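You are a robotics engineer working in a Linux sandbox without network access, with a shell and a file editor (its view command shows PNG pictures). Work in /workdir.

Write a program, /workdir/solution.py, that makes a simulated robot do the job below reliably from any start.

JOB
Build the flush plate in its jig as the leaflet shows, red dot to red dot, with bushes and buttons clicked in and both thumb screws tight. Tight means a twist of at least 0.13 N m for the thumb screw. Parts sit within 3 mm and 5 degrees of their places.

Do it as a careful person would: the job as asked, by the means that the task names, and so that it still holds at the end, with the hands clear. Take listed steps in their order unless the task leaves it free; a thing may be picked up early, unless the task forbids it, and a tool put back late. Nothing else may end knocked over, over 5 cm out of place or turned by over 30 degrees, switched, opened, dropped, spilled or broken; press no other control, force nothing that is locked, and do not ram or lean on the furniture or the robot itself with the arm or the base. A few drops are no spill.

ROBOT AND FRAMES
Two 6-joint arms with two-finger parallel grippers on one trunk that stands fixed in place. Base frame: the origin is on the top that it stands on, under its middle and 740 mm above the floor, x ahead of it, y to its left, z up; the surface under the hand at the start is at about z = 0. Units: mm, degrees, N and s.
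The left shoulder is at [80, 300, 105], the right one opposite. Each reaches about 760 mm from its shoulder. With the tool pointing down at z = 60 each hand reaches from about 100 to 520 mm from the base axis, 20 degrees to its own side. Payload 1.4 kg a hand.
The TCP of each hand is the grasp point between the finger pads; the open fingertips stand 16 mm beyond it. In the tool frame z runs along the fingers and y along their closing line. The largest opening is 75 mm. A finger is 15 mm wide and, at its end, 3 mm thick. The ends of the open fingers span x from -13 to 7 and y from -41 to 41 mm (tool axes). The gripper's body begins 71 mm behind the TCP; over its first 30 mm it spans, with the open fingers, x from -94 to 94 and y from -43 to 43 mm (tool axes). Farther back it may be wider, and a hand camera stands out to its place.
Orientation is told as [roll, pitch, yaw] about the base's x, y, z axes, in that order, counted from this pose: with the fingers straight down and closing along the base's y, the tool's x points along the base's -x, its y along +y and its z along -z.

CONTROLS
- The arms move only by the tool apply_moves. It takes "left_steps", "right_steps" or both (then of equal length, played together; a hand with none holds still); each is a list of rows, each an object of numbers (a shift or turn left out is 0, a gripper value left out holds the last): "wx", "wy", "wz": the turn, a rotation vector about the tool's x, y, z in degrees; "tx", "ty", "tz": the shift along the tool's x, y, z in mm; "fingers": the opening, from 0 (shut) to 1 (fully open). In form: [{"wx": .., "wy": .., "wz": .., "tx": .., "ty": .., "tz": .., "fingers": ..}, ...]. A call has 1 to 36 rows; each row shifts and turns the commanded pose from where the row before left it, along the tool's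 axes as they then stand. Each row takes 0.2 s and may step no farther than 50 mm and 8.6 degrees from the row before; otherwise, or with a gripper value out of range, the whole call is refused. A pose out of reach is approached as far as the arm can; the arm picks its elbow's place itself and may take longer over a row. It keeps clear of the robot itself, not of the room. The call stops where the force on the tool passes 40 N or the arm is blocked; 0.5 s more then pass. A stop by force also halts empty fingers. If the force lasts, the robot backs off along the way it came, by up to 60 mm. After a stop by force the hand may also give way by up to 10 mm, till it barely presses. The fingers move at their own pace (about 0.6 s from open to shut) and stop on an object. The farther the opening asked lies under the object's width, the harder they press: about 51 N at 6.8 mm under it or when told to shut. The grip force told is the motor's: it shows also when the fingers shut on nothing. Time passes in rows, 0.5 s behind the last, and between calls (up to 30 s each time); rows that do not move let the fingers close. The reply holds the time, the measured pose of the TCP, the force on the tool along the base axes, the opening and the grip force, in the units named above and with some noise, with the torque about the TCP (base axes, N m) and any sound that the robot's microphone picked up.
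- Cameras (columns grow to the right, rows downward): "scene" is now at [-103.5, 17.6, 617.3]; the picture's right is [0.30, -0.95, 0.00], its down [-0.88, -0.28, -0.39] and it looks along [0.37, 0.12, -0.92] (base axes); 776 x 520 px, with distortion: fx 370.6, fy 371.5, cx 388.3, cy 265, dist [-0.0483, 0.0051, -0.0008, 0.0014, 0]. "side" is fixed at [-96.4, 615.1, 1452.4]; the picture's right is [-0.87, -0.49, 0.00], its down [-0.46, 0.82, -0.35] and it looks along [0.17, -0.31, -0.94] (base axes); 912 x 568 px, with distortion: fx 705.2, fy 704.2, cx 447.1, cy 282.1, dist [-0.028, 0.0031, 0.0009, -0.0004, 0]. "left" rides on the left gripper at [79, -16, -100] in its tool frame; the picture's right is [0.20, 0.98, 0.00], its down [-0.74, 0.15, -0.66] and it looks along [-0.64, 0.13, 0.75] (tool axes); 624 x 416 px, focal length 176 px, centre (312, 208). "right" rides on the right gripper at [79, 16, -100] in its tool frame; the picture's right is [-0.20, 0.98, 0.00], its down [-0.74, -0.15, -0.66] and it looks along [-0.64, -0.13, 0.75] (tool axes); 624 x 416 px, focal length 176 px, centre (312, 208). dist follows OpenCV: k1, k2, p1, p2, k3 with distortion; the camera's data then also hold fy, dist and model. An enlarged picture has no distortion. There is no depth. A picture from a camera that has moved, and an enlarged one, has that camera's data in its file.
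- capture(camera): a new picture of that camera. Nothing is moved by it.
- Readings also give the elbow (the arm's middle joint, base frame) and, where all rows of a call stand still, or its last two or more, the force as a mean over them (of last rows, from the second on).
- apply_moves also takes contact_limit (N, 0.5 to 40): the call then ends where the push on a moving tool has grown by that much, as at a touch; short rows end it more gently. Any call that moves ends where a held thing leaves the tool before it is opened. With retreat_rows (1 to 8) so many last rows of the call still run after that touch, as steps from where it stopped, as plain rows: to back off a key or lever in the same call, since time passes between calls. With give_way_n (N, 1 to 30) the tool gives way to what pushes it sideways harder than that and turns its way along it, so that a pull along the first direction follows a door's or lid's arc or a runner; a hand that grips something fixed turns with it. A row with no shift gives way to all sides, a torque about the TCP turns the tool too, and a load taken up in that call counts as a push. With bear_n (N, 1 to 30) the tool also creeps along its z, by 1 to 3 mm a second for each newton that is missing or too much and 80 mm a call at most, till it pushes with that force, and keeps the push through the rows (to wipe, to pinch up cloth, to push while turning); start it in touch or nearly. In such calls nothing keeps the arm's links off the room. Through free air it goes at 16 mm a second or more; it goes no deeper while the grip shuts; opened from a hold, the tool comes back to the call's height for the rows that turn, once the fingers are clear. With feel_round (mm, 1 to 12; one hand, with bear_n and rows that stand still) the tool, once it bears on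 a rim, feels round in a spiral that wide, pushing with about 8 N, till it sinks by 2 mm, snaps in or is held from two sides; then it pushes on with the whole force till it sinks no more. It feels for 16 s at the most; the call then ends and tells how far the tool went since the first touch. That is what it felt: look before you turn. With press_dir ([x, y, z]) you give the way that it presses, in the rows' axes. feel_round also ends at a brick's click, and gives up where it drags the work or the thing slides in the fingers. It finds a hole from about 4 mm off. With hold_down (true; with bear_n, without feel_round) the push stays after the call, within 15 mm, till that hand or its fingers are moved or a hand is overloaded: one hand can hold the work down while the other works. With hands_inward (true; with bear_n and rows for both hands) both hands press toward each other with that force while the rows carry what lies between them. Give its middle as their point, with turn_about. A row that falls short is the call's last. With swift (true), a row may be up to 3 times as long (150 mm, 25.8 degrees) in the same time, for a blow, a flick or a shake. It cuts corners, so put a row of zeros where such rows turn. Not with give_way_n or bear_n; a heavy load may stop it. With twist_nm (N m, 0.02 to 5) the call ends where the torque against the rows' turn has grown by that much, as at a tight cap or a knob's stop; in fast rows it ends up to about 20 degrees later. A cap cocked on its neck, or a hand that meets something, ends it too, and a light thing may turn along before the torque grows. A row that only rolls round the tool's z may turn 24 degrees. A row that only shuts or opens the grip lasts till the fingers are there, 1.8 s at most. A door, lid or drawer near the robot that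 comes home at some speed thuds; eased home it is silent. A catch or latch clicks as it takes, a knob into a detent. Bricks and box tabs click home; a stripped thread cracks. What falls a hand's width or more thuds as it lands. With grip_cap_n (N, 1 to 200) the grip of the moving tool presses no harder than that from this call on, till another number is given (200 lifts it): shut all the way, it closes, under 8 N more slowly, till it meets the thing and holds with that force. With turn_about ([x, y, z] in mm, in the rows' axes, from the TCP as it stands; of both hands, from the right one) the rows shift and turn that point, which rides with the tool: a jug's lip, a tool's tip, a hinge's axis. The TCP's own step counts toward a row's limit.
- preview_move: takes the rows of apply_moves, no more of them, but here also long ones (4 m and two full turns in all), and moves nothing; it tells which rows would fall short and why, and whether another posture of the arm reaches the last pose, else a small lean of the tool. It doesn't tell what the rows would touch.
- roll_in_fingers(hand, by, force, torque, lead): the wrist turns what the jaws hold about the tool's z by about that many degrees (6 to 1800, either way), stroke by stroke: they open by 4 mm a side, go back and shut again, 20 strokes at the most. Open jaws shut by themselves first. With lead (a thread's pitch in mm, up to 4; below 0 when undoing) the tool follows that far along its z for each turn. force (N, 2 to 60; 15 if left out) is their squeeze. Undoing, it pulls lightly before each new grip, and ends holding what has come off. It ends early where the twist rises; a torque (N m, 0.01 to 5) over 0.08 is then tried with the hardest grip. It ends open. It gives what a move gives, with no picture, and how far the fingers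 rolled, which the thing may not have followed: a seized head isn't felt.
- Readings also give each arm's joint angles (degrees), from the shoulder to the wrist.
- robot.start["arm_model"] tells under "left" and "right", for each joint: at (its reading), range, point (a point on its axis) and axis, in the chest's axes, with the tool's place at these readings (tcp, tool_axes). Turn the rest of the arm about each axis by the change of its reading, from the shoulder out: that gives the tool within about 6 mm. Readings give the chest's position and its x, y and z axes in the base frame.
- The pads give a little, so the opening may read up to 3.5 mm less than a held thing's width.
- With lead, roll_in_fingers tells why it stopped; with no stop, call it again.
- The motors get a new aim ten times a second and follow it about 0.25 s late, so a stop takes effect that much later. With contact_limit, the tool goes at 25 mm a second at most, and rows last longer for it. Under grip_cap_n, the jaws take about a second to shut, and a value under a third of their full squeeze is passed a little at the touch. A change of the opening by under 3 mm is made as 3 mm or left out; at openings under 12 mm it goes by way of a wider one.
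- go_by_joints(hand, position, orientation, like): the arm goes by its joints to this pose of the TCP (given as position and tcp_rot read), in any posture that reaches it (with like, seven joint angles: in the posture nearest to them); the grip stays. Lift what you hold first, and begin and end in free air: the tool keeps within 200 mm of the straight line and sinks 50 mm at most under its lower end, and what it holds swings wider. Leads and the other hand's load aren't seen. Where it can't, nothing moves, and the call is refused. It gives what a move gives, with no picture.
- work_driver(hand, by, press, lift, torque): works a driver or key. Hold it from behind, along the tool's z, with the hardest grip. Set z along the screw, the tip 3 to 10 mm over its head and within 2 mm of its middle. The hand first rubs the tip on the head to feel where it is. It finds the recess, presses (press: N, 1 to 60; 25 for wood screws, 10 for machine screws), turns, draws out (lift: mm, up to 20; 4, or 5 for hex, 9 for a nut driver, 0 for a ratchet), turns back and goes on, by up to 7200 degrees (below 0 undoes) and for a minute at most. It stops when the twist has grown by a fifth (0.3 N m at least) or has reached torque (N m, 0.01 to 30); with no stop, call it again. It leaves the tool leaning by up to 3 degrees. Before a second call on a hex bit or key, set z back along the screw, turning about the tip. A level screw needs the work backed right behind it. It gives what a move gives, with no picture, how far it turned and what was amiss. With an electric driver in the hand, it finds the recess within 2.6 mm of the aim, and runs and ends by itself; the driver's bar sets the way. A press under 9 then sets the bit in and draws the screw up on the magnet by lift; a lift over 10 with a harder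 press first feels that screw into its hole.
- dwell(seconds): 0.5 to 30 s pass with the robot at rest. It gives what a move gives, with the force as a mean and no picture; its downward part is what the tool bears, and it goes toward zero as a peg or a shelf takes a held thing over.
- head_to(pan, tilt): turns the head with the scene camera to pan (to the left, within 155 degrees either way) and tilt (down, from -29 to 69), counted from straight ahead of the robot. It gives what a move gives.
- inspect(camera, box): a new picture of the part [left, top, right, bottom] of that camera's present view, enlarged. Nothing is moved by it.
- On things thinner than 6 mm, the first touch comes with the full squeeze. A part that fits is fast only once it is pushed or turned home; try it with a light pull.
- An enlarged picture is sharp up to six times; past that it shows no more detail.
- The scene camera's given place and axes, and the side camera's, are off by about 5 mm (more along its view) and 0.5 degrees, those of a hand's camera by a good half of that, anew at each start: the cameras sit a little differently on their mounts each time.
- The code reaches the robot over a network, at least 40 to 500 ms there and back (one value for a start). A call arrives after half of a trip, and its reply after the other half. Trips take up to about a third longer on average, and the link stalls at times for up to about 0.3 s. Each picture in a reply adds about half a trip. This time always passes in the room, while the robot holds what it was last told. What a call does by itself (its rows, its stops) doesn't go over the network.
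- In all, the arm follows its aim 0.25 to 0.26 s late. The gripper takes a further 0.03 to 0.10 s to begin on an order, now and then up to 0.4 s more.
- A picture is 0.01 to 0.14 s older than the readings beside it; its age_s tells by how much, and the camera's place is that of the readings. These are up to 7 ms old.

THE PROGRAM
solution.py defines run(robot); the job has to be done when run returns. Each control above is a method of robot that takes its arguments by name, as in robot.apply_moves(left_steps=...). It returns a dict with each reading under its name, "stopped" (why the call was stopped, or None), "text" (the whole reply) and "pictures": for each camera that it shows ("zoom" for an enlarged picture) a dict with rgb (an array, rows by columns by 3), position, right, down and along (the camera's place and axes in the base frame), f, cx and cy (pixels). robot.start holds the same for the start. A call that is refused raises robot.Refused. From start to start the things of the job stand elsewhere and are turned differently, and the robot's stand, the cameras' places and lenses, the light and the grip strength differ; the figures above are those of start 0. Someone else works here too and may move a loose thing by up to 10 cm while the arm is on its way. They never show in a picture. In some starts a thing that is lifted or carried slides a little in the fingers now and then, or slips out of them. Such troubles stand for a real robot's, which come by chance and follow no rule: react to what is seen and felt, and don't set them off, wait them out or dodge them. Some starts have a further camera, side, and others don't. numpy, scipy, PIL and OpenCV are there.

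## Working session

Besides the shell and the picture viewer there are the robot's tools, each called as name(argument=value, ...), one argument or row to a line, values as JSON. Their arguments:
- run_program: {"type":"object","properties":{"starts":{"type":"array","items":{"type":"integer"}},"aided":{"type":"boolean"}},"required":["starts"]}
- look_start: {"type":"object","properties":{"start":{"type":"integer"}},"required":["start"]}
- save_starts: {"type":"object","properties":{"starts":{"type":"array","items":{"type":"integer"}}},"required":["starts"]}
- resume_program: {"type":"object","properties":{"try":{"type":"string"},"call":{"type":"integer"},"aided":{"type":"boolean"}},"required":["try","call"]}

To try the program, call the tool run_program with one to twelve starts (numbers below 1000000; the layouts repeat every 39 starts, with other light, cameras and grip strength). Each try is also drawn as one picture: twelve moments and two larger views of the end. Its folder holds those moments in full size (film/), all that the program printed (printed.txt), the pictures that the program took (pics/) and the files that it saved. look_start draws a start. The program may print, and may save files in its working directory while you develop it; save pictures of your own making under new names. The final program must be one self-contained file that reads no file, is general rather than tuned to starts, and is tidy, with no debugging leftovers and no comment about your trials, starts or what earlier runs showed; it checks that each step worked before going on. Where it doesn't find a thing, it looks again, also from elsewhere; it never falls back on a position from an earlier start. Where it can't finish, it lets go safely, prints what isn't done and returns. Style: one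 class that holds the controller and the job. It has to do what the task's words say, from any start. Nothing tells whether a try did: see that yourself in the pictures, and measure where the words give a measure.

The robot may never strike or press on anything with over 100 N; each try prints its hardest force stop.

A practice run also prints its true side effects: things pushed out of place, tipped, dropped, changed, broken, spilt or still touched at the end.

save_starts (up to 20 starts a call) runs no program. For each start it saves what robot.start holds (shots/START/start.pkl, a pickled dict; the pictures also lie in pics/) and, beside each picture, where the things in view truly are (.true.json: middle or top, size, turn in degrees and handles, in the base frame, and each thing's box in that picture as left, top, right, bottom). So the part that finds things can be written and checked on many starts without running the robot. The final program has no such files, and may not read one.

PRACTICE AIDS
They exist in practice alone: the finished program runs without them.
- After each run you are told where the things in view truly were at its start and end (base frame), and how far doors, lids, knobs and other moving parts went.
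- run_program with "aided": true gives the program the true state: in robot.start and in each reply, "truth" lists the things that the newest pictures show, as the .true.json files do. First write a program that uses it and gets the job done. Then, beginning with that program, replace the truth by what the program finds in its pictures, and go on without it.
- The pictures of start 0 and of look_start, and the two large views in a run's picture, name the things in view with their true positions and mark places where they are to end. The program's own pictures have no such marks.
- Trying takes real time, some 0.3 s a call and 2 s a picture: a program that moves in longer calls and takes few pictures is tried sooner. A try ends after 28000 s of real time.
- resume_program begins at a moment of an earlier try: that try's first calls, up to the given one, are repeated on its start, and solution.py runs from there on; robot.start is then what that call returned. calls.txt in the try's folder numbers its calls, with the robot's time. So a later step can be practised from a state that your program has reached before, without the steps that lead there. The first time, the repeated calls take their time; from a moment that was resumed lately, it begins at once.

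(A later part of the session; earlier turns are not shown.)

```bash
cd /workdir; cat src/f_move*
```

```text
    # Planning

    def map_heights(self, *skipped):
        """Height maps of the robot's feet and the things at rest, widened by several margins."""
        solids = [lathe([(50, 0), (50, 30)], sides=12)]
        solids += [solid for hand in HANDS for solid in arm_solids(hand, FOLDED)[:2]]
        solids += [carry(thing.T, solid) for thing in self.known() for solid in thing.kind.model.solids
                   if not thing.hand and all(thing is not other for other in skipped)]
        self.heights = {margin: np.zeros(np.multiply(self.green.shape, CELL), np.uint8) for margin in (1, 3, 10, 20)}
        for solid in sorted(solids, key=lambda solid: solid[:, Z].max()):
            for margin, grid in self.heights.items():
                fill(grid, solid[:, :2] - CORNER, max(0, round(solid[:, Z].max())), margin)

    def headroom(self, points, margin):
        return (points[..., Z] - read_map(self.heights[margin], points)).min(-1)

    def hand_points(self, hand, opening):
        """Points that cover the hand and what it holds, in the tool's frame."""
        thing = self.held(hand)
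        load = [carry(thing.T, thing.kind.model.edges[::7, :3])] if thing else []
        return np.vstack([finger_points(opening)[::2], self.bodies[hand], *load])

    def clearance(self, hand, joints, other_joints, opening=FULL_OPENING):
        """How far an arm and its load keep from the robot itself, from the other arm and from tall things."""
        frames, other, thing = frames_of(ROOT[hand], joints - self.offset[hand]), OTHER[hand], self.held(hand)
        load = carry(thing.T, thing.kind.model.girth) if thing else ()
        centres, radii = balls_of(hand, frames, opening, load)
        others, sizes = balls_of(other, frames_of(ROOT[other], other_joints - self.offset[other]))
        apart = (norm(centres[..., None, :] - others, axis=-1) - sizes).min(-1) - 12
        true = balls_of(hand, self.frames(hand, joints), opening, load)[0]
        room = read_map(self.room, true - LEAFLET_LEAN * true[..., Z:] * self.ahead, CELL)
        beside = np.minimum(apart, np.minimum(room, read_map(self.walls, true, CELL)) - 4) - radii
        return np.minimum(beside.min(-1), own_clearance(frames, centres, radii))

    def spare(self, hand, joints):
        """How many degrees a posture keeps from the joints' ends."""
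        read = joints - self.offset[hand]
        return np.nan_to_num(np.minimum(read - LIMITS[:, 0], LIMITS[:, 1] - read).min(-1), nan=-99)

    def rate(self, hand, poses, opening, rise, leeway=0):
        """A cost for each tool pose; infinite where it cannot be reached, or left by rising straight.

        A leeway of up to 1 gives up the margins.
        """
        cost = np.full(len(poses), np.inf)
        joints = self.posture(hand, np.stack([poses, shift(z=rise) @ poses]))
        spare = self.spare(hand, joints).min(0)
        live = np.flatnonzero(spare > 2 - 3 * leeway)
        if len(live) == 0:
            return cost
        above = self.posture(hand, raised(hand, poses[live], HOVER))
        above, parked = np.where(np.isnan(above), joints[1, live], above), self.rest[OTHER[hand]]
        clear = np.minimum(self.clearance(hand, joints[0, live], parked, opening), self.clearance(hand, above, parked))
        fingers, body = carry(poses[live], finger_points(opening)), carry(poses[live], self.bodies[hand])
        tight, easy, over = self.headroom(fingers, 1), self.headroom(fingers, 3), self.headroom(body, 10)
        roomy = self.headroom(carry(poses[live], finger_points(opening + 6)[::2]), 3)
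        tilt, lean = 1 + poses[live, Z, Z], np.abs(poses[live, Z, Y])
        total = (2 * np.exp((2 - spare[live]) / 4) + 3 * np.exp((30 - joints[0, live, 2]) / 15) + 2 * tilt + 8 * lean
                 + 3 * np.exp((5 - np.maximum(clear, -5)) / 8) + np.exp(1 - np.maximum(tight, -1))
                 + 2 * (easy < 0.5) + 1.2 * (roomy < 0.5) + np.exp((5 - np.maximum(over, -5)) / 8))
        free = (clear > 5 - 4 * leeway) & (tight > 0.8 - 1.5 * leeway) & (over > 5 - 8 * leeway)
        cost[live] = np.where(free, total, np.inf)
        return cost

    def rate_grasps(self, hand, kind, T, rise, leeway, wanted=True):
        """The cost of each of a kind's grasps, by spin, for a part at T."""
        poses = T @ kind.spins[:, None] @ kind.grasps
        cost = np.full(poses.shape[:2], np.inf)
        level = (poses[..., Z, Z] < -0.5) & (np.abs(poses[..., Z, Y]) < 0.3) & wanted
        for width in np.unique(kind.widths):
            some = level & (kind.widths == width)
            cost[some] = self.rate(hand, poses[some], min(width + 7 - 3 * leeway, FULL_OPENING), rise, leeway)
        return cost

    def rise_for(self, thing):
        """How far a thing has to go straight up to be free of its surroundings."""
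        points = carry(thing.T, thing.kind.model.corners)
        self.map_heights(thing)
        return max(6.0, 3 - self.headroom(points, 1))

    def resting_places(self, thing, hands, rests):
        """Free places on the table, in these attitudes, that are handy for these arms.

        Each is the pose to let go in and the pose that the thing then takes: a
        round part that is let go leaning on its rim falls on its side.
        """
        spots = level_grid(ROOM_X[::6], ROOM_Y[::6], 0).reshape(-1, 3)
        handy = sum(((norm(spots - BASE[hand] * (1, 1, 0), axis=1) - 300) / 120) ** 2 for hand in hands) / len(hands)
        handy += norm(spots - self.middle(thing), axis=1) / 800 + 0.2 * self.random.random(len(spots))
        handy += np.maximum(200 - from_segment(spots, *MAST * (1, 1, 0)), 0) / 100
        inside = cv2.erode(self.table, disc(50)) & (self.room > 50)
        spots = spots[np.argsort(handy)[:400]]
        places = []
        for rest in rests:
            corners = carry(rest, thing.kind.model.corners)
            points = np.vstack([corners[::3], carry(rest, thing.kind.model.edges[::4, :3])]) + spots[:, None]
            margin = 10 if thing.kind.bulky else 20
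            free = (read_map(self.heights[margin], points) == 0) & (read_map(inside, points, CELL) > 0)
            chosen = []
            for spot in spots[free.all(1)]:
                if len(chosen) < 3 and all(norm(spot - other) > 90 for other in chosen):
                    chosen.append(spot)
            drops = [rest]
            if abs(rest[Z, Z]) < 0.5 and self.where(thing)[Z, Z] < -0.5:
                drops = [set_down(thing.kind.model, rest @ about(Y, lean)) for lean in (10, 20)]
            places += [(n, shift(*spot) @ drop, shift(*spot) @ rest) for n, spot in enumerate(chosen) for drop in drops]
        return [place[1:] for place in sorted(places, key=lambda entry: entry[0])]

    def plan(self, thing, goal, leeway):
        """The hand and grasp to take a thing with, and a place to put it on the way if one grasp will not do."""
        kind, rise = thing.kind, self.rise_for(thing)
        puts = {hand: np.min([early / (kind.early + 1) + self.rate_grasps(hand, kind, shift(z=early) @ goal,
                                                                         kind.entry + 4 - early, 0).min(0)
                              for early in {0, kind.early / 2, kind.early}], 0) for hand in HANDS}
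        self.map_heights()
        poses, picks = thing.T @ kind.spins[:, None] @ kind.grasps, {}
        for hand in HANDS:
            picks[hand] = (self.rate_grasps(hand, kind, thing.T, rise, leeway) + kind.costs
                           + self.effort(hand, poses) + self.staleness(thing, hand, poses))

        def leg(hand, arrival, stop, rest):
            cost = picks[hand] + arrival
            spin, grasp = np.unravel_index(cost.argmin(), cost.shape)
            return SimpleNamespace(cost=cost.min() + rest + 2 * leeway, thing=thing, hand=hand, rise=rise, stop=stop,
                                   grasp=kind.spins[spin] @ kind.grasps[grasp], width=kind.widths[grasp])

        best = min((leg(hand, puts[hand], None, 0) for hand in HANDS), key=lambda plan: plan.cost)
        self.map_heights(thing)
        rests = rests_of(kind.rests, kind, 30)
        for first, second in product(HANDS, repeat=2):
            least = picks[first].min() + (puts[second] + kind.costs).min() + DETOUR + 1
            possible = np.isfinite(picks[first].min(0))
            for drop, place in self.resting_places(thing, {first, second}, rests) if least < best.cost else ():
                if least + 1 > best.cost:
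                    break
                arrival = self.rate_grasps(first, kind, shift(z=1.5) @ drop, 6, leeway, possible)
                if (picks[first] + arrival.min(0)).min() < np.inf:
                    again = self.rate_grasps(second, kind, place, 6, 0, np.isfinite(puts[second])).min(0)
                    rest = min((again + kind.costs + puts[second]).min(), DEAD_END - 8 * min(place[Z, Z], 0)) + DETOUR
                    best = min(best, leg(first, arrival.min(0), (drop, place), rest), key=lambda plan: plan.cost)
        return best

    def awkwardness(self, points, floor):
        """How badly a thing can be picked up from each of several places, given by points that cover it."""
        middles = points.mean(-2)
        near = np.minimum(reach_to(middles), norm(middles[..., :2], axis=-1) + 20)
        cost = (np.maximum(reach_to(middles) - 450, 0) / 25 + np.maximum(170 - near, 0) / 15
                + np.maximum(130 - read_map(self.room, middles, CELL), 0) / 20
                + sum(3 * (read_map(self.heights[margin], points) > floor + 2).mean(-1) for margin in (10, 20)))
        return np.where((read_map(cv2.erode(self.table, disc(50)), points, CELL) > 0).all(-1), cost, np.inf)

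    def plan_shove(self, thing):
        """A hand, and the poses that it goes between to push a thing to a handier place."""
        points = carry(thing.T, thing.kind.model.edges[::3, :3])
        middle, floor, height = points.mean(0), max(0.0, round(points[:, Z].min() - 1)), np.ptp(points[:, Z])
        turns = about(Z, np.degrees(np.arctan2(self.jig.T[Y, X], self.jig.T[X, X])) + np.arange(0, 360, 5))
        ways, steps = turns[:, :3, X], np.arange(0, 121, 10)
        moves = ways[:, None, None] * steps[:, None, None]
        self.map_heights()
        with_it = self.heights
        self.map_heights(thing)
        without = self.heights
        core = middle + (points - middle) * (1 - 4 / thing.kind.model.radius)
        hits = (read_map(without[1], core + moves) > floor + 2).mean(-1)
        gains = np.where(np.maximum.accumulate(hits, 1) <= hits[:, :1] + 0.05,
                         self.awkwardness(points + moves, floor) + steps / 100, np.inf)
        gains[(gains > gains[:, :1] + 1) | (steps < 20)] = np.inf
        best = SimpleNamespace(cost=np.inf, thing=thing)
        for n, hand, (opening, rolls, share, extra) in product(np.argsort(gains.min(1)), HANDS, PUSHERS):
            if gains[n].min() + extra + 0.5 > best.cost or norm(middle - BASE[hand]) > 760:
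                continue
            way = pose((*middle[:2], floor), turns[n, :3, :3])
            ahead = carry(inv(way), points)
            faces = np.sort(ahead[np.abs(ahead[:, Y]) < 10, X])
            pushers = pushers_for(opening, rolls, max(share * height, 3), height)
            touches = (way @ shift(faces[np.diff(faces, prepend=-np.inf) > 25, None]) @ pushers).reshape(-1, 4, 4)
            self.heights = with_it
            for gap in (4, 10, 20):
                starts = shift(*-gap * ways[n]) @ touches
                cost = self.rate(hand, starts, opening, 6, 0.7) + self.staleness(thing, hand, starts)
                if cost.min() < np.inf:
                    break
            self.heights, starts, cost = without, starts[cost < np.inf], cost[cost < np.inf]
            for step, gain in zip(steps, gains[n] + extra):
                ends = shift(*(gap + step) * ways[n]) @ starts
                cost = np.maximum(cost, self.rate(hand, ends, opening, 6, 0.7))
                if not np.isfinite(cost).any():
                    break
                if gain + 0.3 * cost.min() < best.cost:
                    best = SimpleNamespace(cost=gain + 0.3 * cost.min(), thing=thing, hand=hand, opening=opening,
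                                           start=starts[cost.argmin()], end=ends[cost.argmin()])
        return best

    @staticmethod
    def staleness(thing, hand, poses):
        """A cost for how much the poses are like those in which the hand has tried its luck on the thing."""
        likeness = [np.exp((poses[..., :3, :3] * tried[:3, :3]).sum((-2, -1)) - 3) for tried in thing.tried[hand]]
        return sum(2 * alike + 2 * alike ** 10 for alike in likeness)

    def effort(self, hand, poses):
        """A small cost for how far the joints have to go."""
        return np.nan_to_num(np.abs(self.posture(hand, poses) - self.joints(hand)).max(-1)) / 300

    def strain(self, hand, poses):
        """A cost for how far the joints yield, and whether they can be aimed, when pressing hard in these poses."""
        joints = np.nan_to_num(self.posture(hand, poses))
        aims = pressing(hand, joints, 26)
        frames = frames_of(ROOT[hand], aims - self.offset[hand])
        cramped = (self.spare(hand, aims) < 0) | (own_clearance(frames, *balls_of(hand, frames)) < 5)
        return np.abs(aims - joints).max(-1) / 20 + 5 * cramped

    def stair(self, hand, T, low, high):
        """Postures between two heights over a tool pose, as far as the arm gets; it leans outward if it must."""
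        swing = np.degrees(np.arctan2(*(T[:2, 3] - BASE[hand][:2])[::-1]))
        leans = about(Z, swing) @ about(Y, -np.arange(0, 50, 1.0)) @ about(Z, -swing)
        heights = np.linspace(low, high, int(abs(high - low) / 6) + 2)[:, None]
        joints = self.posture(hand, raised(hand, shift(*T[:3, 3]) @ leans @ shift(*-T[:3, 3]) @ T, heights))
        spare = np.minimum(self.spare(hand, joints), 1.5)
        if spare.max() < -6:
            raise RuntimeError("the arm cannot get there")
        return list(joints[np.arange(len(joints)), spare.argmax(1)][spare.max(1) >= -6])

    def safe_height(self, hand, T, least):
        """How far over a tool pose the hand can travel."""
        self.map_heights()
        opening = self.opening(hand) if self.held(hand) else FULL_OPENING
        return min(max(least, 14 - self.headroom(carry(T, self.hand_points(hand, opening)), 20)), 110)

    def viewpoint(self, hand, point, *rolls):
        """A clear posture, with one of these rolls, from which the hand's camera has a good view of the point."""
        swing = np.degrees(np.arctan2(*(point - BASE[hand])[1::-1]))
        choices = product(range(-60, 61, 15), range(-45, 61, 15), range(40, 151, 10), range(-50, 11, 10), rolls)
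        joints = np.array([(swing + aside, lean, bend, pitch + 180 - lean - bend, 0, roll)
                           for aside, lean, bend, pitch, roll in choices])
        joints = joints[self.spare(hand, joints) > 4]
        frames = self.frames(hand, joints)
        eyes = frames[6] @ self.brackets[hand]
        ray = point - eyes[:, :3, 3]
        distance = norm(ray, axis=1)
        ahead, up = (ray * eyes[:, :3, Z]).sum(1) / distance, (ray * eyes[:, :3, Y]).sum(1) / -distance
        cost = np.abs(distance - 240) / 200 + ray[:, Z] / distance - 2 * ahead - 0.8 * up + np.abs(joints[:, 5]) / 600
        cost += 5 * np.maximum(up - 0.55, 0) + (from_segment(BASE[hand], eyes[:, :3, 3], point) < 75)
        cost[(frames[6][:, Z, 3] < 115) | (self.clearance(hand, joints, self.joints(OTHER[hand])) < 20)] = np.inf
        if cost.min() == np.inf:
            raise RuntimeError(f"the {hand} arm finds no place to look from")
        return joints[cost.argmin()]

    # Moving

    def rows_through(self, hand, waypoints, pace=1.0):
        """The rows that go through the postures, and the joint readings that they end by asking for.

        The command leads each joint by its friction, in the way that it moves.
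        """
        corners = np.array([self.joints(hand), *waypoints]) - self.error(hand)
        path = np.vstack([np.linspace(a, b, int(np.abs(b - a).max()) + 2) for a, b in zip(corners, corners[1:])])
        poses = frames_of(ROOT[hand], path)[6]
        steps = inv(poses[:-1]) @ poses[1:]
        turns = np.degrees(Rotation.from_matrix(steps[:, :3, :3]).magnitude())
        shares = norm(steps[:, :3, 3], axis=1) / 42, turns / 7.8, np.abs(np.diff(path, axis=0)).max(1) / 8
        along = np.r_[0, np.cumsum(np.max(shares, 0))] / pace
        count = int(along[-1]) + (3 if along[-1] > 1 else 1)
        speed = np.minimum(np.minimum(np.arange(count), np.arange(count)[::-1]) * 0.34 + 0.33, 1)
        marks = np.r_[0, np.cumsum(speed)] / speed.sum() * along[-1]
        path = np.stack([np.interp(marks, along, column) for column in path.T], 1)
        leads = [self.lead[hand]]
        for step in np.diff(path, axis=0):
            leads.append(np.clip(leads[-1] + 3 * step, -DRAG, DRAG))
        poses = frames_of(ROOT[hand], path + leads)[6]
        return rows_of([to_twist(step) for step in inv(poses[:-1]) @ poses[1:]]), path[-1] + leads[-1]

    def reaches(self, hand, waypoints):
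        """Whether the robot would go all the way through the postures."""
        rows = self.rows_through(hand, waypoints)[0]
        return "fall short" not in self.robot.preview_move(**{hand + "_steps": rows[:36]})["text"]

    def follow(self, hand, waypoints, opening=None, pace=1.0, **options):
        """Moves through the postures; returns why it was stopped, if it was."""
        rows, asked = self.rows_through(hand, waypoints, pace)
        stopped = self.send(hand, rows, opening, **options)
        short = stopped or "out of reach" in self.reply["text"]
        self.lead[hand] = 0 * DRAG if short else asked + self.error(hand) - self.joints(hand)
        return stopped

    def send(self, hand, rows, opening=None, **options):
        if opening is not None:
            rows[0]["fingers"] = float(min(opening / FULL_OPENING, 1))
        for first in range(0, len(rows), 36):
            self.reply = self.hear(self.robot.apply_moves(**{hand + "_steps": rows[first:first + 36]}, **options))
            if self.reply["stopped"]:
                break
        return self.reply["stopped"]

    def grip(self, hand, opening, **options):
        self.send(hand, rows_of([np.zeros(6)]), opening, **options)

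    def move(self, hand, waypoints, opening=None, pace=1.0):
        """Moves through free air, and makes sure that the hand has arrived."""
        for way in (waypoints, waypoints[-1:]):
            if stopped := self.follow(hand, way, opening, pace):
                raise RuntimeError(stopped)
            self.lead[hand] = np.clip(self.lead[hand], -DRAG, DRAG)
            if norm(self.tool(hand)[:3, 3] - self.frames(hand, way[-1])[6][:3, 3]) < 20:
                return
        raise RuntimeError(f"the {hand} arm falls short")

    def settle(self, hand, T, within=1.0):
        """Nudges the tool against the joints' friction until it stands at T, or meets something."""
        for _ in range(4):
            miss = to_twist(inv(self.tool(hand)) @ T)
            if max(norm(miss[:3]), norm(miss[3:])) < within or self.reply[hand + "_force"][Z] > 12:
                break
            self.move(hand, self.stair(hand, T, 0, 0)[:1])
        if norm(self.tool(hand)[:3, 3] - T[:3, 3]) > within + 3:
            raise RuntimeError(f"something holds the {hand} hand back")

    def shortfall(self, hand, corners, points):
        """By how much a path through these postures comes too near to anything."""
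        path = np.vstack([np.linspace(a, b, int(np.abs(b - a).max() / 3) + 2) for a, b in zip(corners, corners[1:])])
        gaps = np.stack([self.clearance(hand, path, self.joints(OTHER[hand])) - 4,
                         self.headroom(carry(self.frames(hand, path)[6], points), 20) - 4])
        gone = np.r_[0, np.cumsum(np.abs(np.diff(path, axis=0)).max(1))]
        wanted = np.minimum(gaps[:, :1] + 0.3 * gone, gaps[:, -1:] + 0.3 * (gone[-1] - gone))
        lack = np.maximum(np.minimum(wanted - 2, 8) - gaps, 0)
        return lack.max() + lack.mean()

    def travel(self, hand, goal, opening=None):
        """Goes from one posture in free air to another, by a detour if need be."""
        self.map_heights()
        start, vias = self.joints(hand), np.zeros((0, 6))
        points = self.hand_points(hand, opening or self.opening(hand))
        least = self.shortfall(hand, [start, goal], points)
        for n in range(500):
            if least <= 0:
                break
            if n < 80 or len(vias) == 0:
                other = start + np.sort(self.random.random(1 + n % 3))[:, None] * (goal - start)
                raised = self.random.uniform((-50, 60, 50, -20), (20, 135, 80, 20), (len(other), 4))
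                other[:, 1:5] += min(1, 0.2 + n / 30) * self.random.random((len(other), 1)) * (raised - other[:, 1:5])
                other[:, [0, 5]] += self.random.normal(size=(len(other), 2)) * (n / 6, n / 2)
            else:
                other = vias + self.random.normal(size=vias.shape) * 12 * (self.random.random(vias.shape) < 0.4)
            other = np.clip(other, LIMITS[:, 0] + 6, LIMITS[:, 1] - 6)
            shortfall = self.shortfall(hand, [start, *other, goal], points)
            if shortfall < least:
                vias, least = other, shortfall
        if least > 8:
            raise RuntimeError(f"the {hand} arm finds no clear path")
        self.move(hand, [*vias, goal], opening)

    def withdraw(self, hand, least=45.0):
        """Rises to where the hand can travel."""
        T = self.tool(hand)
        self.move(hand, self.stair(hand, T, 0, self.safe_height(hand, T, least)), pace=0.6)

    def folded(self, hand, outward):
        """The clear, high posture that points nearest to so many degrees outward; upright if there is room."""
        joints = np.array([FOLDED + (SIDE[hand] * swing, up, -up, 0, 0, 0)
                           for swing, up in product(range(-70, 101, 5), (35, 24, 12, 0))])
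        lack = np.maximum(25 - self.clearance(hand, joints, FOLDED), 0)
        return joints[np.argmin(np.abs(SIDE[hand] * joints[:, 0] - outward) - 0.5 * joints[:, 1] + 5 * lack)]

    def park(self, hand):
        if np.abs(self.joints(hand) - self.rest[hand]).max() > 8:
            self.travel(hand, self.rest[hand])
```

```bash
cd /workdir; sed -n 1,250p src/g_job*
```

```text
    # Handling

    def make_ready(self, hand):
        self.park(OTHER[hand])
        if hand not in self.calibrated:
            self.calibrate(hand)

    def hover(self, hand, T, least, opening=None):
        """Travels to a posture high enough over a tool pose; returns how high that is."""
        self.travel(hand, self.stair(hand, T, 0, self.safe_height(hand, T, least))[-1], opening)
        return self.height_over(hand, T)

    def lower(self, hand, T, high, low, opening=None, limit=12):
        """Goes straight down over a tool pose; returns whether something stopped it."""
        return self.follow(hand, self.stair(hand, T, high, low), opening, 0.3, contact_limit=limit)

    def sight(self, hand, thing, reach=4.0):
        """Looks closely at a thing; returns whether it is about where it was thought to be."""
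        radius = thing.kind.model.radius
        return self.observe(self.look(hand, self.middle(thing), 1.2 * radius + 12), thing, reach)

    def confirm(self, hand, thing):
        """Makes sure of the poses of a thing and its neighbours; what has been moved is looked for around the hand."""
        view, middle = self.take_bearings(hand), self.middle(thing)
        near = [other for other in self.known() if other is not thing and other is not self.jig
                and not (other.built or other.base)
                and norm(carry(other.T, other.kind.model.edges[:, :3]) - middle, axis=1).min() < 45]
        gone = [other for other in near + [thing]
                if (other is thing or self.match(view, other).seen > 0.6) and not self.sight(hand, other, 8)]
        for other in self.known():
            if any(one is other or one is other.base for one in gone):
                other.T = other.base = None
        if gone:
            self.search(view)
        return not any(other is thing for other in gone) and thing.T is not None

    def take(self, plan):
        """Picks a thing up; returns False if it turns out to lie otherwise than planned."""
        thing, hand, planned = plan.thing, plan.hand, plan.thing.T @ plan.grasp
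        thing.tried[hand].append(planned)
        self.make_ready(hand)
        high = self.hover(hand, planned, HOVER, FULL_OPENING)
        if not self.confirm(hand, thing) or np.abs(to_twist(inv(planned) @ thing.T @ plan.grasp)).max() > 15:
            thing.tried[hand].pop()
            return False
        T, openings = thing.T @ plan.grasp, np.minimum(plan.width + np.array([24, 18, 14, 11, 9, 7, 5]), FULL_OPENING)
        self.map_heights(thing)
        if self.rate(hand, T[None], openings[-1], plan.rise, 1.5) == np.inf:
            return False
        self.map_heights()
        opening = next((opening for opening in openings if self.headroom(carry(T, finger_points(opening)), 3) > 0
                        and self.clearance(hand, self.posture(hand, T), self.joints(OTHER[hand]), opening) > 5),
                       openings[-1])
        low = min(high, 5 - self.headroom(carry(T, finger_points(0)), 3))
        self.grip(hand, opening)
        if not self.reaches(hand, self.stair(hand, T, high, 0)):
            return False
        self.move(hand, self.stair(hand, T, high, low), pace=0.6)
        if not self.sight(hand, thing):
            thing.T = None
            self.withdraw(hand)
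            return False
        T = thing.T @ plan.grasp
        self.settle(hand, shift(z=low) @ T, 2.5)
        self.lower(hand, T, low, 0)
        self.settle(hand, T, 2.2)
        self.grip(hand, 0, grip_cap_n=thing.kind.squeeze)
        if not -4.5 < self.opening(hand) - plan.width < 2:
            thing.T = None
            raise RuntimeError(f"the fingers have not got hold of the {thing.name}")
        thing.width, askew = self.opening(hand), to_twist(inv(self.tool(hand)) @ T) * (1, 0, 1, 0, 1, 0)
        self.assume(thing, from_twist(askew) @ inv(plan.grasp), IN_HAND, hand)
        T = self.tool(hand)
        self.move(hand, self.stair(hand, T, 0, self.safe_height(hand, T, plan.rise + 10)), pace=0.4)
        self.loosen(thing, SLIDE)
        self.loosen(self.rack, NUDGE)
        if not self.sight(hand, thing):
            raise RuntimeError(f"the {thing.name} does not sit in the fingers as it should")
        thing.tried, thing.peg = {hand: [] for hand in HANDS}, None
        return True

    def shove(self, plan):
        """Pushes a thing along the table with the finger tips, and looks where it has got to."""
        thing, hand, before = plan.thing, plan.hand, self.middle(plan.thing)
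        thing.tried[hand].append(plan.start)
        self.make_ready(hand)
        high = self.hover(hand, plan.start, HOVER, FULL_OPENING)
        if not self.confirm(hand, thing) or norm(self.middle(thing) - before) > 6:
            thing.tried[hand].pop()
            return
        start, push = shift(*(self.middle(thing) - before) * (1, 1, 0)) @ plan.start, (plan.end - plan.start)[:3, 3]
        path = [self.stair(hand, shift(*share * push) @ start, 0, 0)[0] for share in np.linspace(0, 1, 12)[1:]]
        self.grip(hand, plan.opening, grip_cap_n=15)
        if not self.reaches(hand, self.stair(hand, start, high, 0) + path[:6]):
            return
        self.approach(hand, start, min(high, 30), 3)
        self.lower(hand, start, min(high, 30), 0)
        self.settle(hand, start, 3)
        self.follow(hand, path, pace=0.2, contact_limit=30)
        self.move(hand, self.stair(hand, shift(*-5 * push / norm(push)) @ self.tool(hand), 1, 1)[:1], pace=0.2)
        self.withdraw(hand, 70)
        self.grip(hand, FULL_OPENING)
        self.loosen(self.rack, 2 * np.array(NUDGE))
        thing.T = None
        self.search(self.take_bearings(hand))
        if thing.T is None or norm(self.middle(thing) - before) > 8:
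            thing.tried = {hand: [] for hand in HANDS}

    def choose_pose(self, hand, goal, entry, early):
        """The spin of the held thing that suits the goal best, how far above it to let go, and the cost."""
        thing = self.held(hand)
        earlies = np.repeat([0, early / 2, early, early + 2.5], len(thing.kind.spins))
        spins = np.tile(thing.kind.spins, (4, 1, 1))
        poses = shift(z=earlies) @ goal @ spins @ inv(thing.T)
        cost = self.rate(hand, poses, self.opening(hand) + 6, entry + 4 - early, 1) + earlies / (early + 1)
        cost += self.effort(hand, poses)
        return spins[cost.argmin()], earlies[cost.argmin()], cost.min()

    def put_down(self, hand, wished=None):
        """Lays the held thing on the table: at the wished place if that can be done, at worst as it is held."""
        thing, places = self.held(hand), [wished] * (wished is not None)
        self.map_heights()
        as_held = about(Z, np.arange(0, 360, 30)) @ set_down(thing.kind.model, self.where(thing))
        for rests in (rests_of(thing.kind.rests, thing.kind, 30), as_held):
            places += self.resting_places(thing, {hand}, rests)
        for drop, place in places:
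            spin, early, cost = self.choose_pose(hand, drop, 4, 3)
            if cost < np.inf:
                break
        else:
            raise RuntimeError(f"there is no place to lay the {thing.name} down")
        T = drop @ spin @ inv(thing.T)
        high = self.hover(hand, T, 25)
        self.take_bearings(hand)
        self.move(hand, self.stair(hand, T, high, 10), pace=0.5)
        self.follow(hand, self.stair(hand, T, 10, early - 0.5), pace=0.2)
        self.release(hand)
        self.assume(thing, place @ spin, resting(thing.kind, 6, 12))
        self.withdraw(hand)

    def aim(self, hand, base, place):
        """Looks at the held thing and its place together; returns the tool's pose that puts it there."""
        thing = self.held(hand)
        here, there = self.middle(thing), (base.T @ place)[:3, 3]
        view = self.look(hand, (here + there) / 2, 1.2 * thing.kind.model.radius + max(30, norm(here - there) / 2 + 8))
        if not (self.observe(view, base, 3) and self.observe(view, thing, 3)):
            raise RuntimeError(f"the {thing.name} or its place is not seen")
        return base.T @ place @ inv(thing.T)

    def insert(self, hand, base, place):
        """Puts the held thing into its place on the base, trying round about it if it catches."""
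        thing = self.held(hand)
        entry = thing.kind.entry
        self.map_heights()
        spin, early, cost = self.choose_pose(hand, base.T @ place, entry, thing.kind.early)
        if cost == np.inf:
            raise RuntimeError(f"the {thing.name} cannot be put in as it is held")
        place = place @ spin
        high = self.hover(hand, base.T @ place @ inv(thing.T), entry + 22)
        self.loosen(thing, SLIDE)
        self.take_bearings(hand)
        T = self.aim(hand, base, place)
        clear = 3 - self.headroom(carry(T, self.hand_points(hand, self.opening(hand))), 3)
        self.approach(hand, T, np.clip(clear, entry + 6, high), 2.5)
        for offset in PECKS:
            T = self.aim(hand, base, place)
            sight = (T @ self.brackets[hand])[:2, Z]
            T = shift(*np.array([sight, sight[::-1] * (-1, 1)]).T @ offset / norm(sight)) @ T
            self.approach(hand, T, entry + 2, 1.5)
            if self.sink(hand, T, early):
                return
            self.approach(hand, T, entry + 5, 4)
            self.loosen(thing, SLIDE)
        raise RuntimeError(f"the {thing.name} does not go into its place")

    def height_over(self, hand, T):
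        return self.tool(hand)[Z, 3] - T[Z, 3]

    def approach(self, hand, T, height, within, opening=None):
        """Goes straight up or down to a height over a tool pose."""
        self.move(hand, self.stair(hand, T, self.height_over(hand, T), height), opening, 0.5)
        self.settle(hand, shift(z=height) @ T, within)

    def sink(self, hand, T, early):
        """Lowers the held thing, circling lightly where it catches; returns whether it got down."""
        caught, enough = 0, max(early + 2, 3.6)
        while (high := self.height_over(hand, T)) > (enough if caught else early + 1.2) and caught < 2:
            low = max(high - 7, early - 2)
            if caught:
                circle = about(Z, np.arange(0, 720, 45))[:, :2, 0] * np.r_[2, 4:7:12j, 4, 2, 0][:, None]
                self.follow(hand, [self.stair(hand, shift(*xy) @ T, low, low)[0] for xy in circle], pace=0.12)
            else:
                self.follow(hand, self.stair(hand, T, high, low), pace=0.2)
            caught = caught + 1 if self.height_over(hand, T) > (high + low) / 2 else 0
        return self.height_over(hand, T) < enough

    def bear(self, hand, force):
        """Pushes straight down on what the tool touches; returns why it cannot, if so."""
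        aim = [pressing(hand, self.joints(hand), force)]
        return self.follow(hand, aim, pace=20) if force == 0 or self.reaches(hand, aim) else "out of reach"

    def press(self, hand, most):
        """Pushes down ever harder until something clicks, and eases off."""
        for force in range(8, most + 1, 6):
            if self.clicked or self.bear(hand, force):
                break
        self.bear(hand, force / 3)
        self.bear(hand, 0)

    def click(self, step):
        """Presses a part home with the finger tips of the handier arm."""
        thing, (top, opening) = step.thing, CLICKS[step.name]
        tips = np.array([step.place @ shift(z=top) @ about(Z, heading) @ DOWN @ about(Y, tilt)
                         @ shift(np.interp(tilt, (-5, 5), (-6.3, 5.1)), 0, -FINGER_TIP)
                         for heading, tilt in product(range(0, 360, 15), range(-40, 41, 5))])
        self.map_heights(thing)
        poses = step.base.T @ tips
        costs = np.array([self.rate(hand, shift(z=2) @ poses, opening, 10, 1)
                          + self.effort(hand, poses) + self.strain(hand, poses) for hand in HANDS])
        if costs.min() == np.inf:
            raise RuntimeError(f"no finger reaches the {thing.name}")
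        hand, tip = HANDS[costs.min(1).argmin()], tips[costs.min(0).argmin()]
        self.make_ready(hand)
        self.hover(hand, step.base.T @ tip, 40, FULL_OPENING)
        self.check(hand, step)
        self.clicked = False
        for most in (26, 32):
            if not self.clicked:
                self.approach(hand, step.base.T @ tip, 6, 1.5, opening)
                self.follow(hand, self.stair(hand, step.base.T @ tip, 6, -2), pace=0.2)
                self.press(hand, most)
        self.withdraw(hand)
        self.grip(hand, FULL_OPENING)
        self.check(hand, step)
        if not self.clicked:
            print(f"The {thing.name} sits in its place and has been pressed hard, but no click was heard.")
        step.fast = True

    def stroke_for(self, hand, tips):
        """The longest clockwise sweep of postures about a vertical axis, with the finger tips at its origin."""
        poses = tips @ about(Z, np.arange(360, 0, -5)) @ DOWN @ shift(z=-FINGER_TIP)
        joints = self.posture(hand, poses)
        order = np.argsort(-np.nan_to_num(joints[:, 5]))
        free = (self.spare(hand, joints) > 3) & (self.clearance(hand, joints, self.rest[OTHER[hand]]) > 8)
        runs = np.split(order, np.flatnonzero(~free[order]))
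        return max((joints[run[free[run]]] for run in runs), key=len)

    def tighten(self, step):
        """Runs a screw down stroke by stroke, the last ones with the hardest grip, until the twist stops the hand."""
        screw, tips = step.thing, shift(*step.place[:2, 3], PLATE_TOP + 4)
```

```bash
cd /workdir; sed -n 250,480p src/g_job*
```

```text
        screw, tips = step.thing, shift(*step.place[:2, 3], PLATE_TOP + 4)
        hand = max(HANDS, key=lambda hand: len(self.stroke_for(hand, self.plate.T @ tips))
                   - norm(self.middle(screw) - BASE[hand]) / 50)
        self.make_ready(hand)
        tight = stopped = False
        for count in range(60):
            stroke = self.stroke_for(hand, self.plate.T @ tips)
            if len(stroke) < 6:
                raise RuntimeError("no hand can turn the screw")
            T = self.frames(hand, stroke[0])[6]
            if count == 0:
                self.hover(hand, T, 45, FULL_OPENING)
                self.take_bearings(hand)
                self.approach(hand, T, 18, 2, 32)
            else:
                self.move(hand, stroke[np.abs(stroke[:, 5] - self.joints(hand)[5]).argmin()::-1])
            self.observe(self.look(hand, self.middle(screw), 60), self.plate)
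            self.loosen(screw, (0, 0, 1, 0, 0, 0))
            if not self.sight(hand, screw):
                self.withdraw(hand)
                self.check(hand, step)
            left = (inv(self.plate.T) @ screw.T)[Z, 3] - PLATE_TOP
            if tight and left < 2:
                step.fast = True
                return self.withdraw(hand)
            self.approach(hand, T, 0, 1.2)
            self.grip(hand, 0, grip_cap_n=15 if left > 3 and count < 8 else 200)
            if abs(self.opening(hand) - 21) > 2:
                raise RuntimeError("the fingers have not got hold of the screw")
            roll, stopped_before = self.joints(hand)[5], stopped
            stopped = self.follow(hand, stroke, twist_nm=TWIST)
            tight = stopped_before and stopped and roll - self.joints(hand)[5] < 12
            self.grip(hand, 32)
        raise RuntimeError("the screw does not get tight")

    def release(self, hand, gap=4):
        thing = self.held(hand)
        T = self.where(thing)
        self.bear(hand, 0)
        self.grip(hand, self.opening(hand) + 2 + 2 * gap)
        self.assume(thing, T, (1, 1, 1, 2, 2, 2))

    # The job

    def lost(self):
        return [thing for thing in self.things if thing.T is None]

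    def survey(self):
        """Finds the table and the things on it, with the arms first as they stand and then out of the way."""
        self.scan(BIG)
        self.rest = {hand: self.folded(hand, PARKING[0]) for hand in HANDS}
        for turn in range(9):
            if self.lost() or turn == 0:
                self.look_further(turn)
        self.find("jig")
        self.surveyed = True

    def look_further(self, turn):
        """Searches with the head while the arms point one way or another, and with the hands' cameras."""
        self.leniency = 0.06 * (turn > 4)
        if turn % 9 < len(PARKING):
            for hand in HANDS:
                self.travel(hand, self.folded(hand, PARKING[turn % 9]))
            for groups in (BIG, SMALL):
                if any(map(self.missing, sum(groups, ()))):
                    self.scan(groups)
        else:
            self.explore(turn % 2)
        self.leniency = 0.0

    def fetch(self, name, goal):
        """Gets a thing of that name into a hand with a grasp that suits the goal, by way of the table if need be."""
        for _ in range(12):
            plans = []
            for leeway in (0, 1):
                plans += [self.plan(thing, goal, leeway) for thing in self.find(name)]
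                plan = min(plans, key=lambda plan: plan.cost)
                if plan.cost < DEAD_END + DETOUR:
                    break
            stuck = plan.cost == np.inf or sum(map(len, plan.thing.tried.values())) % 3 == 2
            if stuck and (push := self.plan_shove(plan.thing)).cost < np.inf:
                self.shove(push)
            elif plan.cost == np.inf:
                plan.thing.T = None
                raise RuntimeError(f"no grasp takes the {name} to its place")
            elif self.take(plan):
                if plan.stop is None:
                    return plan.hand
                self.put_down(plan.hand, plan.stop)
        raise RuntimeError(f"the {name} cannot be got hold of")

    def find(self, name):
        """The loose things of that name; they are searched for if none is known."""
        for turn in range(20):
            found = [thing for thing in self.known() if thing.name == name and not thing.built]
            if found:
                return found
            self.look_further(turn)
        raise RuntimeError(f"no {name} is found")

    def sits(self, hand, step):
        """Whether a close look shows a step's part in its place; None if it does not show the part at all."""
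        thing, thread = step.thing, 7 * (step.name == "screw")

        def suppose(above):
            doubt = max(above, 1.5)
            doubts = (doubt, doubt, doubt + thread / 2, *[2 * doubt] * 3)
            self.assume(thing, shift(z=above) @ step.place, doubts, base=step.base)
            return doubt + 2.5 + thread / 2

        suppose(0)
        view = self.look(hand, self.middle(thing), 1.2 * thing.kind.model.radius + 12)
        above = max((0, 5), key=lambda above: self.match(view, thing, suppose(above)).support - 0.02 * above)
        if not self.observe(view, thing, suppose(above)):
            return None
        off = inv(step.base.T @ step.place) @ thing.T
        beside = off[:3, 3] - (0, 0, np.clip(off[Z, 3], -thread, 0))
        ray = (inv(thing.T) @ view.eye)[:3, 3]
        unseen = ray * np.clip(beside @ ray / (ray @ ray), -DEPTH_DOUBT, DEPTH_DOUBT)
        return norm(beside - unseen) < 2.7 and off[Z, Z] > np.cos(np.radians(7))

    def check(self, hand, step):
        """Takes a part as built if it sits in its place, as seen from where the hand is or from elsewhere."""
        thing, seen = step.thing, None
        for roll in (None, 60, -60):
            if roll is not None:
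                self.travel(hand, self.viewpoint(hand, (step.base.T @ step.place)[:3, 3], roll), FULL_OPENING)
            self.take_bearings(hand)
            thing.built = True
            sits = self.sits(hand, step)
            if sits:
                return
            seen = seen if sits is None else thing.T
        step.thing, step.fast, thing.built, thing.T = None, False, False, None
        if seen is not None:
            self.assume(thing, seen, (2, 2, 2, 4, 4, 4))
        raise RuntimeError(f"the {thing.name} does not sit in its place")

    def fit(self, step):
        """Fetches a part and puts it in its place."""
        hand = self.fetch(step.name, step.base.T @ step.place)
        thing, self.clicked = self.held(hand), False
        self.insert(hand, step.base, step.place)
        if step.name == "bush":
            self.press(hand, 26)
        self.release(hand)
        step.thing, step.fast, self.reviewed = thing, step.name not in (*CLICKS, "screw"), False
        if step.base is not self.jig:
            self.loosen(step.base, PLAY)
        self.withdraw(hand)
        self.check(hand, step)
        step.fast |= step.name in CLICKS and self.clicked

    def review(self):
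        """Looks again at the loose inner parts before they are covered."""
        hand = nearer_hand(self.middle(self.frame))
        self.make_ready(hand)
        self.travel(hand, self.viewpoint(hand, self.middle(self.frame), 0), FULL_OPENING)
        for step in self.stages[3] + self.stages[4]:
            self.check(hand, step)
        self.reviewed = True

    def recover(self):
        """Frees the hands after a setback, and looks round them for what has been lost."""
        for hand in HANDS:
            thing = self.held(hand)
            if thing:
                self.grip(hand, 0)
                if self.opening(hand) < max(thing.width - 5, 1.5):
                    thing.T = thing.hand = thing = None
            if not thing and self.reply[hand + "_grip_force"] > 3:
                self.grip(hand, self.opening(hand) + 12)
            if thing or np.abs(self.joints(hand) - self.rest[hand]).max() > 8:
                self.bear(hand, 0)
                with suppress(RuntimeError):
                    self.withdraw(hand, 20)
                if thing:
                    self.sight(hand, thing)
                    self.put_down(hand)
                self.grip(hand, FULL_OPENING)
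                self.search(self.take_bearings(hand))

    def undone(self):
        """What is still to be done, in the leaflet's order: a description, a method and its arguments."""
        jobs = [] if self.surveyed else [("find the things", self.survey)]
        for stage in self.stages:
            empty = [step for step in stage if step.thing is None]
            if stage[0].name in ("plate", "large button") and len(empty) == len(stage) and not self.reviewed:
                jobs.append(("look over the inner parts", self.review))
            jobs += [(f"put in a {step.name}", self.fit, step) for step in empty]
            jobs += [(f"click in a {step.name}", self.click, step) for step in stage
                     if step.name in CLICKS and not step.fast]
            jobs += [("tighten a screw", self.tighten, step) for step in stage
                     if step.name == "screw" and not step.fast]
        return jobs

    def work(self):
        """Works through the leaflet, and gives up where the same job keeps failing."""
        setbacks, shaken = [], False
        while (jobs := self.undone()) and setbacks.count(jobs[0][0]) < 15:
            task, method, *arguments = jobs[0]
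            try:
                if shaken:
                    self.recover()
                shaken = False
                method(*arguments)
            except Exception as trouble:
                self.note(task, trouble)
                setbacks.append(task)
                shaken = True
        self.finish()

    @staticmethod
    def note(task, trouble):
        print(f"Setback while trying to {task}: {trouble}")

    def finish(self):
        """Lets go, brings the hands clear and tells how far the job has got."""
        for action, *arguments in [(self.recover,)] * any(map(self.held, HANDS)) + [(self.park, h) for h in HANDS]:
            try:
                action(*arguments)
            except Exception as trouble:
                self.note("clear the hands", trouble)
        jobs = [job[0] for job in self.undone()]
        print("Not done: " + ", ".join(jobs) if jobs else "The flush plate is built.")


def run(robot):
    Builder(robot).work()
```

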